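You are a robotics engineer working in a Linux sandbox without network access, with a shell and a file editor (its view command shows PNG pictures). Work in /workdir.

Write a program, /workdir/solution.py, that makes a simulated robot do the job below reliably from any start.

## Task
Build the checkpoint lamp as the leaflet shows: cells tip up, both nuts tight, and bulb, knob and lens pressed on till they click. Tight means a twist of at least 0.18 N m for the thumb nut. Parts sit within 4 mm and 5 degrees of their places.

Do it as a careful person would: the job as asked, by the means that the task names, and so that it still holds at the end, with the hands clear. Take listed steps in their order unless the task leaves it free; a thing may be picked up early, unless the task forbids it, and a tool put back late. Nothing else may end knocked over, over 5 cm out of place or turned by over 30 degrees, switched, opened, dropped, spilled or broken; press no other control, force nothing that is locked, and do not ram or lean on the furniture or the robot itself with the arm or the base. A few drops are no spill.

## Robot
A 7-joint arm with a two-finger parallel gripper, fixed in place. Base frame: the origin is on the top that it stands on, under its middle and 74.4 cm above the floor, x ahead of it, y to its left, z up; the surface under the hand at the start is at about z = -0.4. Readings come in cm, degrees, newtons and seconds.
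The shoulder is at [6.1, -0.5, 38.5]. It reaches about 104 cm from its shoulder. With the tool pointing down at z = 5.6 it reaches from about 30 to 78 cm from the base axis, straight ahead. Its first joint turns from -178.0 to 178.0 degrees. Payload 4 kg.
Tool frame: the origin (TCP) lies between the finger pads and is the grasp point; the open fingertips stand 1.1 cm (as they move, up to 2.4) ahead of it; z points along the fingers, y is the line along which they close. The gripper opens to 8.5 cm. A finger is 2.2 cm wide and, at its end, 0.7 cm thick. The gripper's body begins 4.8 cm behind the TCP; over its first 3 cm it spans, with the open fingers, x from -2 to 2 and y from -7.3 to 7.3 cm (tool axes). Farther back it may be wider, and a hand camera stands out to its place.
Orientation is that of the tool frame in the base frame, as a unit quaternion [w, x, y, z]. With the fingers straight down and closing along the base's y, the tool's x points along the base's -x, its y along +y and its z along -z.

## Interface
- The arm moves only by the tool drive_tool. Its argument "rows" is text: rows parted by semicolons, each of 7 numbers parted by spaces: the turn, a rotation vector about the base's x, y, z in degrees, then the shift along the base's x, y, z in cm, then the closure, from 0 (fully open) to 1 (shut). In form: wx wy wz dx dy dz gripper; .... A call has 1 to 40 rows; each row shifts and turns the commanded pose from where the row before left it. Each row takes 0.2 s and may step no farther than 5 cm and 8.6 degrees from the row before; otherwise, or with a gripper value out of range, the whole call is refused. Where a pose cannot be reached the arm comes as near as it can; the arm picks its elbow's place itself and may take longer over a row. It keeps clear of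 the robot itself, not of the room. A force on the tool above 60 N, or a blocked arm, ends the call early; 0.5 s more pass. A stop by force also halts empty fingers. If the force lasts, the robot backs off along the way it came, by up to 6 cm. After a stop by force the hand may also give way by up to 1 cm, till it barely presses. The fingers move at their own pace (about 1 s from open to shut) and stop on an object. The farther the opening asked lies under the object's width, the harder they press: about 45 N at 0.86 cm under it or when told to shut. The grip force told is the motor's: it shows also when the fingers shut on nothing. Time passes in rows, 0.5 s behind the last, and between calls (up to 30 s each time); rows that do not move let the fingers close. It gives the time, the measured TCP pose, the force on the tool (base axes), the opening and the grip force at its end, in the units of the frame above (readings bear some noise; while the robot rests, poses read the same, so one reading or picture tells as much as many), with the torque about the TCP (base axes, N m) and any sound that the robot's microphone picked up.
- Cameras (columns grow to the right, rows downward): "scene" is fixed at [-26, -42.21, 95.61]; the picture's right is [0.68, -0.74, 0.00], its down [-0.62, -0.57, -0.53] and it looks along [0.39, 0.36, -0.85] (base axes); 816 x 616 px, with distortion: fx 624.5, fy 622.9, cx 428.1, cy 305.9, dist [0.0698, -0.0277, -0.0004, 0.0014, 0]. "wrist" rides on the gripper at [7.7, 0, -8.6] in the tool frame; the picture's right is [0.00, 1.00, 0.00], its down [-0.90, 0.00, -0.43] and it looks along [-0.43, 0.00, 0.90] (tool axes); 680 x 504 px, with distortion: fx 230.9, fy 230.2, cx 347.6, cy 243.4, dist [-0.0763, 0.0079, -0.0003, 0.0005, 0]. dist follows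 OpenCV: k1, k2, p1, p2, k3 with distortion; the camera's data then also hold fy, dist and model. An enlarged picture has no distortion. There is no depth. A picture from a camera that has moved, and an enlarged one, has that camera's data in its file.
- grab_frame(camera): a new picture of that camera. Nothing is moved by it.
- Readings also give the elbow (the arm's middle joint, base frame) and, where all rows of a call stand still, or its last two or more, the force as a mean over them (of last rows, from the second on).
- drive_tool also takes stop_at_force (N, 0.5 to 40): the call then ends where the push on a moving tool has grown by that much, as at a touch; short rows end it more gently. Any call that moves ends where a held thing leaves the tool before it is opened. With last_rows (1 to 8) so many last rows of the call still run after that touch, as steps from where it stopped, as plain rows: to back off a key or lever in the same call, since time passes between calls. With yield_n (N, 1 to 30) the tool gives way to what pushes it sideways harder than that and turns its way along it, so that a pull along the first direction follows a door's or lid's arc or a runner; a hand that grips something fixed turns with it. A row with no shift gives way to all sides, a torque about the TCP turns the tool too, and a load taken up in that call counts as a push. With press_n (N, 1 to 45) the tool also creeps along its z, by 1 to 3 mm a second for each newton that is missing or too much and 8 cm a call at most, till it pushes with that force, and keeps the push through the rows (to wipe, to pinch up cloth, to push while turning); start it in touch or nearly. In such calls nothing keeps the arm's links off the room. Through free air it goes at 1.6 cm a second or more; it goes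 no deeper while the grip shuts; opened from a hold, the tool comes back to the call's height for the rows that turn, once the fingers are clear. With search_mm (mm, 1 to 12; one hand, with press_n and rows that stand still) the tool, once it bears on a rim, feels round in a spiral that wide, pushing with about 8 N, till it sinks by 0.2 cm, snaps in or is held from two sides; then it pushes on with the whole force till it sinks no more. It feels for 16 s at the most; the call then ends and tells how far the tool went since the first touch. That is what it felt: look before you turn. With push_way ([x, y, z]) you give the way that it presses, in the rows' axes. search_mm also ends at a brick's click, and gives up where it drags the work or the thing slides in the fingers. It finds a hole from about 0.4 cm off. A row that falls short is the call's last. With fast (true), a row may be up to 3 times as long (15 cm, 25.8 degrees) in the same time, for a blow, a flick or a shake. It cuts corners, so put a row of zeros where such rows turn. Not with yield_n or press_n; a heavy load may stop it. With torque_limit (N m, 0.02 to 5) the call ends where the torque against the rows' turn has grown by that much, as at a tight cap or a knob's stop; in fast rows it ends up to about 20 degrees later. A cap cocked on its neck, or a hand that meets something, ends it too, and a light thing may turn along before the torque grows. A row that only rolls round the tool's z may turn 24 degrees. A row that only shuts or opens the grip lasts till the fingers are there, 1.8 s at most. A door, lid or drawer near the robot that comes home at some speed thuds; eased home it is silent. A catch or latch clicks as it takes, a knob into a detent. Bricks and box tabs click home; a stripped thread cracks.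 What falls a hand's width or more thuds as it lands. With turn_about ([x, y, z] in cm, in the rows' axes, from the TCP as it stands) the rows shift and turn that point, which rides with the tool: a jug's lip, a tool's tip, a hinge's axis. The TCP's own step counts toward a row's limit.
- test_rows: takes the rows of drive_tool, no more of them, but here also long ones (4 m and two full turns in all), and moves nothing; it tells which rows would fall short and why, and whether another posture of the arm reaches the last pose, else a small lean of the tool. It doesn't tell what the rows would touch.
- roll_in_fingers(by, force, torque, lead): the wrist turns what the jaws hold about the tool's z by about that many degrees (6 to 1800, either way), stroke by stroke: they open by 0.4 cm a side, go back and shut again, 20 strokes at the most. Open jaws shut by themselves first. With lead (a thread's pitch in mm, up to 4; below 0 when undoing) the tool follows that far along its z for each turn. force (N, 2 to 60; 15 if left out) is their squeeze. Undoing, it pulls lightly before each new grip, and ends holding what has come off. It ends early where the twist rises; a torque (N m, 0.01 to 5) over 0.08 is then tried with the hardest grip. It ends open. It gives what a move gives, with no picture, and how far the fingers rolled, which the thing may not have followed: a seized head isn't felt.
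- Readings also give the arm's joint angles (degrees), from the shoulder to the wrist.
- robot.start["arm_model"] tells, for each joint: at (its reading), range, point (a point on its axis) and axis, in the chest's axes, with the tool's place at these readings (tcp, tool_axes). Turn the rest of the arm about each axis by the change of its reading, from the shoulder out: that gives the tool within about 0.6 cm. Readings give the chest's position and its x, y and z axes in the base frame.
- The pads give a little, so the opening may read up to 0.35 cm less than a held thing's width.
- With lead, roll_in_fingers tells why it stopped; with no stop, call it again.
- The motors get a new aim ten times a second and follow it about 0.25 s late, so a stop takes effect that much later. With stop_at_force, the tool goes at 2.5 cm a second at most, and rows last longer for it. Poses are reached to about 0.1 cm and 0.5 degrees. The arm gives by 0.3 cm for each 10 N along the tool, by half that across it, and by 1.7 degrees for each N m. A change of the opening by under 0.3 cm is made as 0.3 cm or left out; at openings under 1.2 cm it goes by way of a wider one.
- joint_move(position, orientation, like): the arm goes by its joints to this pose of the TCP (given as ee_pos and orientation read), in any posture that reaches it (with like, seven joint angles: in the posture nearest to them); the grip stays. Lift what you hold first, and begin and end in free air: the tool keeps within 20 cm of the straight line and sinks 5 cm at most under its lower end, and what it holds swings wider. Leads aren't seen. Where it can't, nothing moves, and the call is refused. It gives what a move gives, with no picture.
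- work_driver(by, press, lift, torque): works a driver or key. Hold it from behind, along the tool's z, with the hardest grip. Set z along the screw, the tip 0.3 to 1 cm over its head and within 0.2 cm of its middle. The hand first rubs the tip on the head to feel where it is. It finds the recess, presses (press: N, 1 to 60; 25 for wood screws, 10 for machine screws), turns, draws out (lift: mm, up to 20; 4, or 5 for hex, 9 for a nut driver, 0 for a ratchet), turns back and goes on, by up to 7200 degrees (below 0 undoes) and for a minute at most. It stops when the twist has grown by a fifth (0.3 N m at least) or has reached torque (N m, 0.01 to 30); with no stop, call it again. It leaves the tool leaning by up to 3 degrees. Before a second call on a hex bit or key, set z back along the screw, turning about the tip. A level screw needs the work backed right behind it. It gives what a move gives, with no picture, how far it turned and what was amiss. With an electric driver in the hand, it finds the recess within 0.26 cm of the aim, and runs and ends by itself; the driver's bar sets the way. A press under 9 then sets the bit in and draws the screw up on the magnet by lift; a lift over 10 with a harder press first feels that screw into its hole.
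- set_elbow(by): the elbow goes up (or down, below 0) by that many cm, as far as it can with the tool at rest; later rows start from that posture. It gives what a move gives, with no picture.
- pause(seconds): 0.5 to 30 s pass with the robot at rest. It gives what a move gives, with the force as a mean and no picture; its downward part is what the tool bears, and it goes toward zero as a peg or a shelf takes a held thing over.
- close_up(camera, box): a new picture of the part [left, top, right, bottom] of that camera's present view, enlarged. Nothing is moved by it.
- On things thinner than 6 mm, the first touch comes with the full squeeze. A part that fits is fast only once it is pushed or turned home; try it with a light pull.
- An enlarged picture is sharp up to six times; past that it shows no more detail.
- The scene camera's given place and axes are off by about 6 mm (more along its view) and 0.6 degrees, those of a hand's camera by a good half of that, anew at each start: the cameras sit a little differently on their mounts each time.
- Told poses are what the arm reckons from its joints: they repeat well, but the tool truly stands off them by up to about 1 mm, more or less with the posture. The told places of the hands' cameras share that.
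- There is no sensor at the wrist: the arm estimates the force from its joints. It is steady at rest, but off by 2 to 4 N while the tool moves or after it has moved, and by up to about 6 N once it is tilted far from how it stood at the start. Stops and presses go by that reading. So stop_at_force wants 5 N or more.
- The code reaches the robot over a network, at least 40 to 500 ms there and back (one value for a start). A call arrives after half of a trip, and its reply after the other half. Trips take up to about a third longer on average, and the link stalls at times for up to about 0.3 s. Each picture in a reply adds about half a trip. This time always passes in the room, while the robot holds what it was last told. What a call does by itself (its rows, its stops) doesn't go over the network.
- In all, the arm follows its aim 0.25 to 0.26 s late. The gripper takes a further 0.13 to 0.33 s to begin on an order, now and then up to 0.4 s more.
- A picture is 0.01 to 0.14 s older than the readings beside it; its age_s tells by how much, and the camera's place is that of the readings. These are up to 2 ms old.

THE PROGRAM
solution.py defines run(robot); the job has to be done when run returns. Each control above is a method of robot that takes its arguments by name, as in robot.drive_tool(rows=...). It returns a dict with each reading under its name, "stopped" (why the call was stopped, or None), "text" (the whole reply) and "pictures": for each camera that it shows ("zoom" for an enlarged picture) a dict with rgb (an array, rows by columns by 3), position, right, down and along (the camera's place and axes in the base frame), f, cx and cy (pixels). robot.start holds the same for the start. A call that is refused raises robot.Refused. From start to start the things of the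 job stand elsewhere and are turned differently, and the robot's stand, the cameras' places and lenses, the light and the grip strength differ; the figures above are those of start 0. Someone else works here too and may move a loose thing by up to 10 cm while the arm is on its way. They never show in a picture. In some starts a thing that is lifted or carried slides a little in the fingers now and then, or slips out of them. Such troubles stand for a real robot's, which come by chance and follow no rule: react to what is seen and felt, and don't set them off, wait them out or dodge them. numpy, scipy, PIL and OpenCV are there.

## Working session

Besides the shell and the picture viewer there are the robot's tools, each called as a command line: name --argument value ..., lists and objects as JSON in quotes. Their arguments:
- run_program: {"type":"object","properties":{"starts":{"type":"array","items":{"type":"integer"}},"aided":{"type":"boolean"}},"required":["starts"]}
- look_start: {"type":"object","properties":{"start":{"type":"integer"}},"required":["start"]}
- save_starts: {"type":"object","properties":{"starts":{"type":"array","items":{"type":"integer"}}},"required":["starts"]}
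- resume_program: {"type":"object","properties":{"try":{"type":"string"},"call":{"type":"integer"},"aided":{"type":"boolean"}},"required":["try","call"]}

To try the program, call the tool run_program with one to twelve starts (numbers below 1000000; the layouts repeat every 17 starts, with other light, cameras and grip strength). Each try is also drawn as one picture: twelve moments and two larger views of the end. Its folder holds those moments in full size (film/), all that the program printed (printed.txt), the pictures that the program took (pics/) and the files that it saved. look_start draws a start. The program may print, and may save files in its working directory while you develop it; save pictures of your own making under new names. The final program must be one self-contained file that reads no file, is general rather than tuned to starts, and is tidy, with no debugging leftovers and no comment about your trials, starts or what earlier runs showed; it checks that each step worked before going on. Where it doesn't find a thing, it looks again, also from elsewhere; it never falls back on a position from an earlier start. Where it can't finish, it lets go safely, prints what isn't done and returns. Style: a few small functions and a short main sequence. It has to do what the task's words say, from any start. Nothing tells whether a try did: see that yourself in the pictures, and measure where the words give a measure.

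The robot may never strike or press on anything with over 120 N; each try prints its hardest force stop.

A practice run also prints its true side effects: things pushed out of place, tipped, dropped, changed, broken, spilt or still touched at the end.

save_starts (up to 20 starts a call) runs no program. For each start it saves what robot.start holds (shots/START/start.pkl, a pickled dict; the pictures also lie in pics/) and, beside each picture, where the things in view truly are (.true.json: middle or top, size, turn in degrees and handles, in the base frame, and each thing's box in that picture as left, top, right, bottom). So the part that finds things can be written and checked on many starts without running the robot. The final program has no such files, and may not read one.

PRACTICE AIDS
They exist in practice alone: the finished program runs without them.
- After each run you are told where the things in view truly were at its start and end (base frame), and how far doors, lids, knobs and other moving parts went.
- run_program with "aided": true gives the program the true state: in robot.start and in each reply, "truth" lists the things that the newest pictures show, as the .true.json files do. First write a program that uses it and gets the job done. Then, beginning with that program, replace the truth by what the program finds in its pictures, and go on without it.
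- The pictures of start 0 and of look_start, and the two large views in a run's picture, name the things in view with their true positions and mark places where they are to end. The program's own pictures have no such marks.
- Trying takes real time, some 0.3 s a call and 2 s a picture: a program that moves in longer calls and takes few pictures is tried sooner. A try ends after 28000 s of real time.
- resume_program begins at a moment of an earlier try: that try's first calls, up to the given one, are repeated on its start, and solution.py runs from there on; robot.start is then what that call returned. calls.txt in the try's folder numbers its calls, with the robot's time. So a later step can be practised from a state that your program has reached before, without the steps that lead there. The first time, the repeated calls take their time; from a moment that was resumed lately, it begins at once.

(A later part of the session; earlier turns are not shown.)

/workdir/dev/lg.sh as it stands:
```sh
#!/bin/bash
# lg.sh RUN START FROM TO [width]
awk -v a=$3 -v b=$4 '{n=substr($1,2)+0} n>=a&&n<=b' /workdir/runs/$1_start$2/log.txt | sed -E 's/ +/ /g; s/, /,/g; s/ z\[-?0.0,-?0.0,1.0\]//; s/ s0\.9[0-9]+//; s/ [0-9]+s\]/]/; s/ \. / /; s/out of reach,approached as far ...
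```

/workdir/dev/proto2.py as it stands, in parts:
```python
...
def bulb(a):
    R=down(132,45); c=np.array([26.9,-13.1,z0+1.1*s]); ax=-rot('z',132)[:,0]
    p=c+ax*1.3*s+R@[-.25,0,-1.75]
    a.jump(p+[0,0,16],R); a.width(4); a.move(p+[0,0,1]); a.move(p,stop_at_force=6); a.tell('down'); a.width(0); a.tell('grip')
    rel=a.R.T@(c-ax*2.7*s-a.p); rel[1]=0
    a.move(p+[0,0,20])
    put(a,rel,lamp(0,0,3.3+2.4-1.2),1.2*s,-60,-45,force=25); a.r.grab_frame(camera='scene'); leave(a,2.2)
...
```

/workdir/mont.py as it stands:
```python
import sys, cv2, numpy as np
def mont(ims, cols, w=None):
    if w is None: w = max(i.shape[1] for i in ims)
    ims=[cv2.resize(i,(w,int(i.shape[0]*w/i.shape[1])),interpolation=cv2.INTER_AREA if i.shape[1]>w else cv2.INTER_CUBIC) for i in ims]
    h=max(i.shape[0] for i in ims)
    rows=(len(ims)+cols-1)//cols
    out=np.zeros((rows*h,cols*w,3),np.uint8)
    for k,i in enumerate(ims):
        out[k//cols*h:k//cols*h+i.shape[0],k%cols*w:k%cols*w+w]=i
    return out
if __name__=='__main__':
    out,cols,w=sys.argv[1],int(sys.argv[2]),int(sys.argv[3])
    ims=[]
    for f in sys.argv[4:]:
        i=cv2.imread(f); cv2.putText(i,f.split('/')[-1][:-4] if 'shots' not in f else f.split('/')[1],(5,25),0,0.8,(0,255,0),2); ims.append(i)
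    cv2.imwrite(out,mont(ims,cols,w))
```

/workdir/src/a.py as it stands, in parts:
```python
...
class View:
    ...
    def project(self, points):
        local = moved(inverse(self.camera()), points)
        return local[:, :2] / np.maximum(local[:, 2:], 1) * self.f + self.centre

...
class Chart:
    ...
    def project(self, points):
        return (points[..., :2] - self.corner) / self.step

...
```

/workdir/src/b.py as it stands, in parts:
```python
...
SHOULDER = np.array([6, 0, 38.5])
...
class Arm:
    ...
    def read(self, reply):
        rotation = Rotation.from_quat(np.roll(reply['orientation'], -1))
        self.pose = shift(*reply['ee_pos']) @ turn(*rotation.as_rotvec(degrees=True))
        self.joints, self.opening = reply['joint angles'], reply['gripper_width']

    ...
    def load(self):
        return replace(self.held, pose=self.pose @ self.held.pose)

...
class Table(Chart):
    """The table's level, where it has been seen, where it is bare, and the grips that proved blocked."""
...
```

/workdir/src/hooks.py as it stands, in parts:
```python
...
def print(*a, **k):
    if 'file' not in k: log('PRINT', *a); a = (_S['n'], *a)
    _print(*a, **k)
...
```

```bash
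cd /workdir; dev/lg.sh 019 57 320 328 260 | grep -v "find_l\|locate"; echo; dev/lg.sh 019 88 323 331 260| grep -v "find_l\|locate"; echo; dev/lg.sh 019 33 349 357 260| grep -v "find_l\|locate"; echo; dev/lg.sh 019 27 373 381 260| grep -v "find_l\|locate"
```

```text
[321] drive 5 [37.55,-9.78,29.88] F [0.0,-0.9,1.9] Tz -0.01 w 5.93 q [0,7,19,122,-3,46,4] 
[323] cheapest -> <plan 10.4 [-19.0,41.0,2.0,25.0,4.0,100.0] [49.0,43.0,12.0,-60.0,25.0,67.0]>
[323] cheapest -> <plan 5.9 [-19.0,41.0,2.0,-0.0,0.0,-81.0] [-16.0,43.0,2.0,0.0,0.0,-149.0]>
[324] drive 1 [37.55,-9.73,29.89] F [0.1,-0.8,1.9] Tz -0.01 w 2.93 q [0,7,19,122,-3,46,4] 
[325] joint [41.29,-11.73,18.77] F [-0.5,-0.9,2.5] Tz 0.15 w 2.93 q [-18,26,0,121,0,30,50] 
[326] joint [45.02,-13.84,7.78] F [2.0,-1.3,1.2] Tz 0.2 w 2.93 q [-21,46,-2,113,4,21,97] 
[327] drive 4 [45.18,-13.5,7.84] F [-0.3,0.1,0.3] Tz 0.05 w 2.93 q [-35,48,-12,110,-4,26,112] the upper arm leant on something,up to 63 N / hardest press of base,trunk or arm so far: 53 N / stops so far: 1 / STOP 4: the arm was blocked (upper arm on something 
[327] pick FAILED the arm was stopped on its way
[327] PRINT bulb: the arm was stopped on its way
[328] drive 1 [45.18,-13.5,7.83] F [-0.2,0.4,0.2] Tz 0.05 w 3.72 q [-35,48,-12,110,-4,26,112] hardest press of base,trunk or arm so far: 53 N / stops so far: 1

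[324] joint [23.17,13.79,30.05] F [-1.1,0.7,0.6] Tz -0.09 w 6.11 q [40,-4,2,132,0,52,0] 
[326] cheapest -> <plan 113.1 [40.0,27.0,3.0,-10.0,-28.0,-20.0] [52.0,47.0,13.0,-57.0,19.0,72.0]>
[326] cheapest -> <plan 212.4 [40.0,28.0,2.0,0.0,-0.0,160.0] [21.0,34.0,2.0,0.0,-0.0,129.0]>
[327] drive 1 [23.15,13.8,29.96] F [-1.4,0.4,0.8] Tz 0.02 w 2.96 q [41,-4,2,132,0,52,0] 
[328] joint [31.42,27.05,15.38] F [0.8,0.8,2.5] Tz 0.04 w 2.91 q [47,29,0,139,0,-8,-26] 
[329] drive 3 [31.5,27.12,15.46] F [0.1,0.3,1.5] Tz 0.11 w 2.91 q [72,34,12,145,-35,-25,-9] 
[330] drive 15 stop_a=10 [31.41,26.95,15.27] F [0.3,-0.1,1.4] Tz 0.25 w 2.91 q [60,34,-4,145,-47,-32,4] OOR: row 1 (row 1: joint 4 at its end (1 is at the shoulder); short by 0.7 cm and 0.0 degrees)
[330] pick FAILED the arm did not get there
[330] PRINT bulb: the arm did not get there
[331] drive 1 [31.41,26.94,15.26] F [0.3,-0.1,1.4] Tz 0.25 w 3.71 q [60,34,-4,145,-47,-32,4] 

[349] joint [16.64,-19.21,30.03] F [2.5,1.6,1.1] Tz -0.23 w 6.01 q [-59,-4,2,132,0,52,1] 
[351] cheapest -> <plan 110.0 [-63.0,24.0,2.0,10.0,-23.0,24.0] [-4.0,26.0,12.0,60.0,25.0,-68.0]>
[351] cheapest -> <plan 206.3 [-62.0,25.0,2.0,0.0,0.0,-156.0] [-62.0,31.0,2.0,0.0,0.0,-118.0]>
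[352] drive 1 [16.68,-19.29,30.01] F [1.8,0.8,1.2] Tz -0.28 w 2.89 q [-59,-4,2,132,0,52,0] 
[353] joint [17.72,-25.81,17.88] F [2.4,1.4,0.6] Tz -0.18 w 2.89 q [-67,19,-1,144,-1,8,17] 
[354] joint [17.92,-32.84,5.67] F [1.4,2.6,2.4] Tz -0.34 w 2.89 q [-71,51,-1,144,-1,-35,33] 
[355] drive 2 [17.59,-32.29,5.65] F [2.6,1.1,1.4] Tz -0.3 w 2.89 q [-94,54,-9,144,21,-36,32] 
[356] drive 11 stop_a=10 [17.51,-31.58,5.63] F [0.4,0.6,0.0] Tz -0.13 w 2.89 q [-101,56,-18,145,9,-35,46] OOR: row 1 (row 1: joint 4 at its end (1 is at the shoulder); short by 0.4 cm and 0.0 degrees)
[356] pick FAILED the arm did not get there
[356] PRINT bulb: the arm did not get there
[357] drive 1 [17.61,-31.69,5.64] F [1.1,0.8,0.9] Tz -0.14 w 3.68 q [-101,56,-18,145,9,-35,46] 

[375] drive 5 [38.86,-2.61,29.95] F [0.1,2.0,0.9] Tz -0.13 w 2.97 q [-9,8,-4,121,0,46,0] 
[377] cheapest -> <plan 10.9 [-6.0,39.0,3.0,26.0,-36.0,36.0] [49.0,38.0,14.0,-9.0,44.0,12.0]>
[377] cheapest -> <plan 7.3 [-5.0,40.0,3.0,0.0,0.0,-145.0] [-14.0,49.0,3.0,0.0,-0.0,134.0]>
[378] drive 1 [38.86,-2.62,29.96] F [0.1,2.0,0.8] Tz -0.13 w 2.97 q [-9,8,-4,121,0,46,0] 
[379] joint [44.94,-4.18,15.42] F [1.4,-1.6,0.1] Tz 0.1 w 2.97 q [-6,30,0,136,2,-7,35] 
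[380] drive 5 [45.13,-4.02,15.59] F [2.3,-1.2,-1.9] Tz 0.27 w 2.97 q [-56,48,-28,143,41,-31,31] the upper arm leant on something,up to 71 N / hardest press of base,trunk or arm so far: 69 N / stops so far: 1 / STOP 5: the arm was blocked (upper arm on somethin
[380] pick FAILED the arm was stopped on its way
[380] PRINT bulb: the arm was stopped on its way
[381] drive 1 [45.12,-4.01,15.58] F [2.2,-1.2,-2.0] Tz 0.28 w 3.76 q [-56,48,-28,143,41,-31,31] hardest press of base,trunk or arm so far: 69 N / stops so far: 1
```

```bash
cd /workdir && python3 -c "
import cv2,glob,numpy as np
out=[]
for s,q in ((57,(-35,48)),(27,(-56,48))):
    im=cv2.imread(sorted(glob.glob(f'runs/019_start{s}/map*bulb.png'))[0])
    def px(x,y): return (int(800-(y+100)/.25), int(800-(x+80)/.25-100))
    r=42.1*np.sin(np.radians(q[1])); e=(6+r*np.cos(np.radians(q[0])),r*np.sin(np.radians(q[0]))); print(e)
    cv2.line(im,px(6,0),px(*e),(255,255,255),2); cv2.circle(im,px(*e),28,(255,255,255),1)
    out.append(im[60:400,150:700])
a=np.hstack(out)
f=[cv2.resize(cv2.imread(f'runs/019_start{s}/pics/000_scene.png'),(550,415)) for s in (57,27)]
cv2.imwrite('m.png',np.vstack([a,np.hstack(f)]))"; grep -c "leant" runs/01[89]_start*/log.txt | grep -v ":0"
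```

```text
(np.float64(31.628316185988187), np.float64(-17.945140185050846))
(np.float64(23.495131262900347), np.float64(-25.937598749383064))
runs/019_start27/log.txt:1
runs/019_start57/log.txt:15
```

View /workdir/m.png

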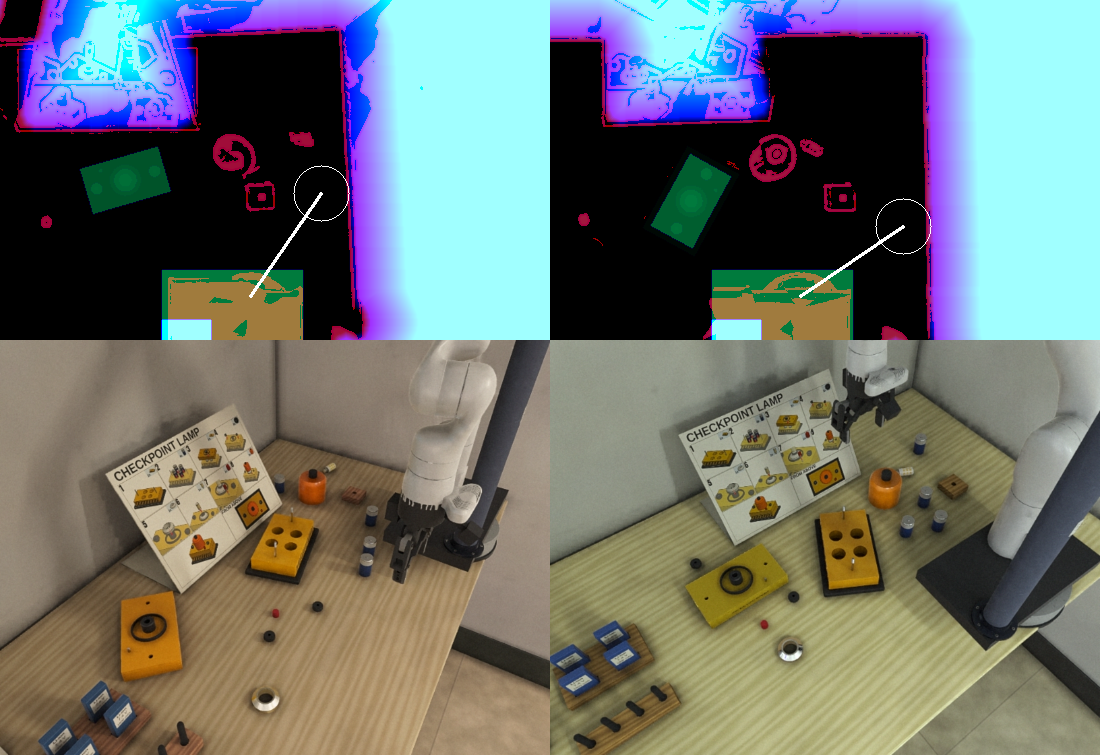

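```bash
cd /workdir
cat > dev/hull.py <<'EOF'
import sys,glob,pickle,cv2,numpy as np
exec(open('/workdir/src/a.py').read()+open('/workdir/src/b.py').read())
out=[]
for d in sorted(sum([glob.glob(f'/workdir/runs/{r}_start*') for r in sys.argv[2:]],[])):
    fs=sorted(glob.glob(d+'/state*.pkl'))
    if not fs: continue
    st=pickle.load(open(fs[int(sys.argv[1])],'rb')); t=Table(); t.bare=np.unpackbits(st['bare'])[:801*801].reshape(801,801)>0
    top=t.top(); im=np.uint8(np.dstack([t.bare*120,top*150,top*0]))
    h=cv2.convexHull(cv2.findNonZero(np.uint8(top))); im=np.ascontiguousarray(im); cv2.polylines(im,[h],True,(0,0,255),4); cv2.circle(im,tuple(np.int32(t.project(SHOULDER)).tolist()),80,(255,255,255),3)
    im=np.ascontiguousarray(cv2.resize(im.transpose(1,0,2)[::-1,::-1][20:580],None,fx=.28,fy=.28,interpolation=cv2.INTER_AREA)); cv2.putText(im,d.split('start')[-1],(3,15),0,.5,(0,255,255),1); out.append(im)
while len(out)%6: out.append(out[0]*0)
cv2.imwrite('/workdir/m.png',np.vstack([np.hstack(out[k:k+6]) for k in range(0,len(out),6)]))
EOF
python3 dev/hull.py 0 017 018 019
```

```text
(no output)
```

View /workdir/m.png

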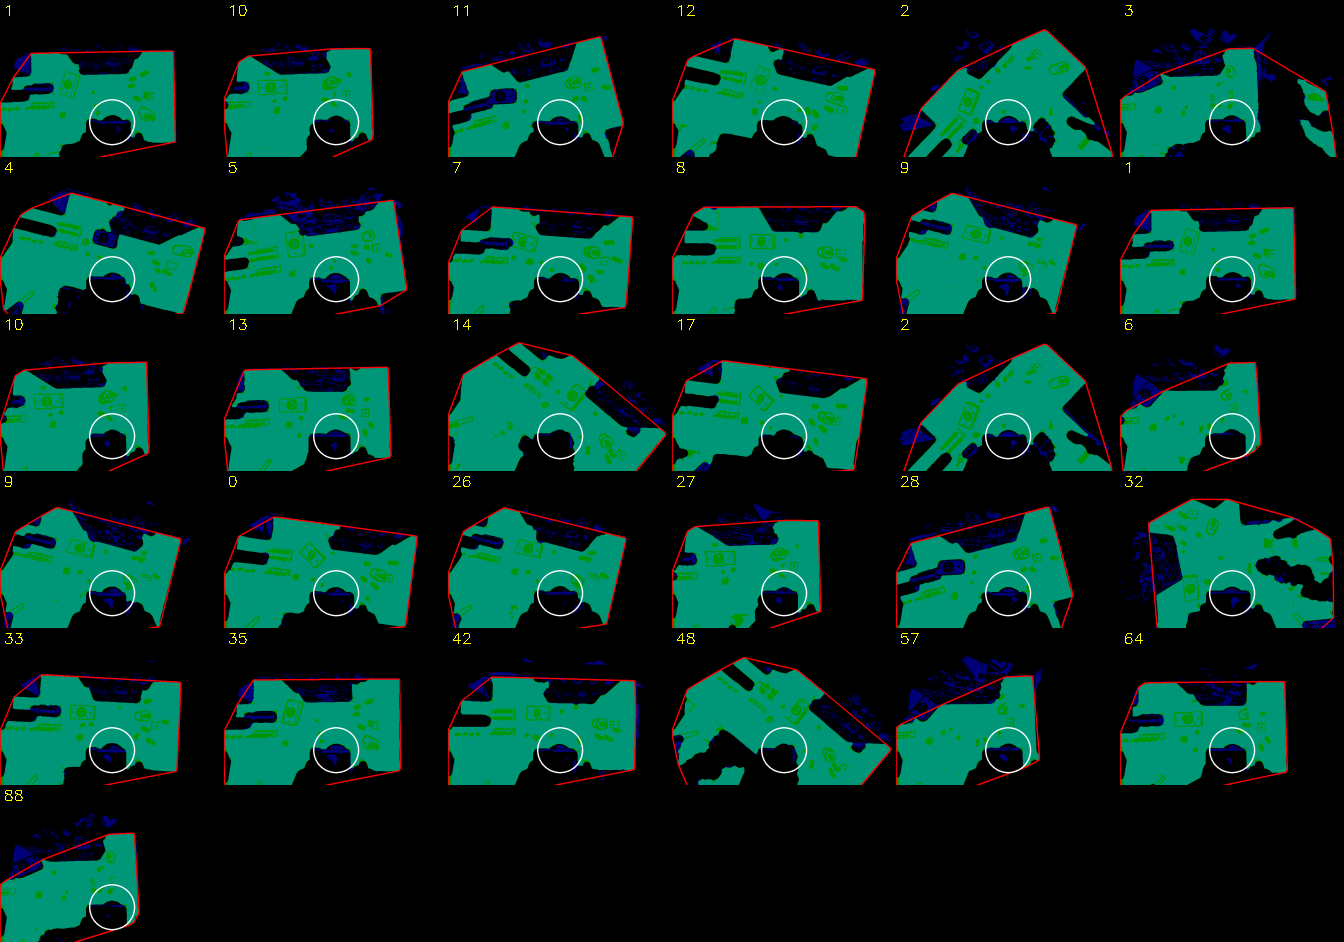

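```bash
cd /workdir && dev/lg.sh 019 27 466 640 170 | grep -v " drive\| joint\|recover\|sight_l\|fit <cover" | awk 'NR<=22 || /find_loose.*</ || /cheapest|PRINT/' | cut -c1-130 | awk '!seen[$2 $3 $4 $5 $6 $7 $8]++' | head -60; dev/lg.sh 019 27 468 469 300;  python3 mont.py m.png 3 450 runs/019_start27/pics/47[1-4]_zoom.png $(ls runs/019_start27/fit06[23]*lens.jpg | tail -4)
```

```text
[468] pick -> 
[469] aim FAILED it slipped out of the fingers
[469] PRINT lens: it slipped out of the fingers
[475] ==== install lens real 1232 cpu 67
[475] find_loose lens -> <lens [51.45 18.26 9.61] z[0.0,0.0,-1.0] yaw180.0 sc0.11>
[475] unseen_spot -> [25.84 55.33 0. ]
[479] unseen_spot -> [-6.16 43.33 0. ]
[485] unseen_spot -> 
[485] locate FAILED it is nowhere to be seen
[485] PRINT lens: it is nowhere to be seen
[492] ==== install lens real 1287 cpu 90
[492] find_loose lens -> <lens [51.31 23.37 4.15] z[-0.01,-1.0,0.0] yaw-90.5 sc0.22>
[498] find_loose lens -> <lens [54.63 15.97 4.15] z[-0.689,0.724,0.0] yaw133.6 sc0.11>
[498] find_loose lens -> <lens [52.98 37.97 9.61] z[0.0,0.0,-1.0] yaw180.0 sc0.06>
[498] unseen_spot -> [25.86 7.35 0. ]
[501] find_loose lens -> <lens [12.21 -1.94 4.15] z[0.979,0.205,0.0] yaw11.8 sc0.24>
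[507] find_loose lens -> <lens [16.76 -1.59 9.61] z[0.0,0.0,-1.0] yaw180.0 sc0.26>
[509] find_loose lens -> <lens [16.86 -1.58 9.61] z[0.0,0.0,-1.0] yaw180.0 sc0.22>
[509] find_loose lens -> <lens [25.98 -7.62 4.15] z[1.0,0.027,0.0] yaw1.6 sc0.09>
[509] unseen_spot -> [33.86 47.35 0. ]
[530] find_loose lens -> <lens [53.07 32.7 4.15] z[0.081,0.997,0.0] yaw85.3 sc0.09>
[533] find_loose lens -> <lens [28.69 27.69 12.1 ] z[-0.872,0.489,0.0] yaw150.7 sc0.11>
[537] find_loose lens -> <lens [14.74 -5.35 4.15] z[0.062,0.998,0.0] yaw86.5 sc0.19>
[544] find_loose lens -> <lens [13.07 -3.84 4.15] z[0.472,0.882,0.0] yaw61.9 sc0.29>
[546] find_loose lens -> <lens [12.94 -3.76 4.15] z[0.514,0.858,0.0] yaw59.1 sc0.24>
[546] find_loose lens -> <lens [55.3 20.65 4.15] z[-0.866,-0.501,0.0] yaw-149.9 sc0.14>
[550] find_loose lens -> <lens [13.56 -0.8 9.61] z[0.0,0.0,-1.0] yaw180.0 sc0.12>
[554] find_loose lens -> <lens [55.03 20.53 4.15] z[-0.871,-0.492,0.0] yaw-150.5 sc0.12>
[571] find_loose lens -> <lens [49.75 40.26 4.15] z[0.764,-0.645,0.0] yaw-40.2 sc0.07>
[574] find_loose lens -> <lens [45.19 18.01 4.15] z[1.0,-0.017,0.0] yaw-1.0 sc0.11>
[578] find_loose lens -> <lens [14.32 -4.95 4.15] z[0.182,0.983,0.0] yaw79.5 sc0.28>
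[584] find_loose lens -> <lens [15.92 -0.5 9.61] z[0.0,0.0,-1.0] yaw180.0 sc0.25>
[586] find_loose lens -> <lens [13.21 -3.91 4.15] z[0.482,0.876,0.0] yaw61.2 sc0.23>
[586] find_loose lens -> <lens [56.15 18.01 4.15] z[-1.0,0.029,0.0] yaw178.3 sc0.16>
[590] find_loose lens -> <lens [55.11 20.24 4.15] z[-0.888,-0.459,0.0] yaw-152.7 sc0.14>
[594] find_loose lens -> <lens [55.11 20.26 4.15] z[-0.887,-0.461,0.0] yaw-152.5 sc0.12>
[611] find_loose lens -> <lens [51.28 15.64 4.15] z[0.021,1.0,0.0] yaw88.8 sc0.18>
[617] find_loose lens -> <lens [55.04 16.19 4.15] z[-0.708,0.707,0.0] yaw135.0 sc0.11>
[617] find_loose lens -> <lens [49.61 20.91 4.15] z[0.753,-0.658,0.0] yaw-41.2 sc0.11>
[620] find_loose lens -> <lens [14.73 2.46 4.15] z[-0.06,-0.998,0.0] yaw-93.4 sc0.33>
[626] find_loose lens -> <lens [11.89 -1.77 4.15] z[1.0,0.025,0.0] yaw1.4 sc0.42>
[628] find_loose lens -> <lens [11.79 -1.67 4.15] z[1.0,0.009,0.0] yaw0.5 sc0.39>
[628] cheapest -> <plan 8.9 [-6.0,16.0,5.0,-6.0,50.0,6.0] [47.0,35.0,18.0,28.0,-29.0,44.0]>
[628] cheapest -> <plan 5.9 [-6.0,15.0,6.0,-4.0,40.0,6.0] [-16.0,43.0,9.0,26.0,-43.0,31.0]>
[637] PRINT lens: the hand met something beside it
[468] drive 1 [39.51,7.85,10.35] F [-1.0,-0.9,-0.9] Tz 0.27 w 2.67 q [12,38,0,126,0,16,-22] hardest press of base,trunk or arm so far: 69 N / stops so far: 1
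[468] pick -> 
[469] drive 7 [39.56,7.86,23.42] F [1.8,-1.8,0.4] Tz 0.23 w 0.0 q [13,19,0,120,0,40,-24] heard: thud / hardest press of base,trunk or arm so far: 69 N / stops so far: 1 / STOP 7: the held thing left the tool; the commanded pose is now the measured one
[469] sight_lamp FAILED it slipped out of the fingers
[469] aim FAILED it slipped out of the fingers
[469] PRINT lens: it slipped out of the fingers
```

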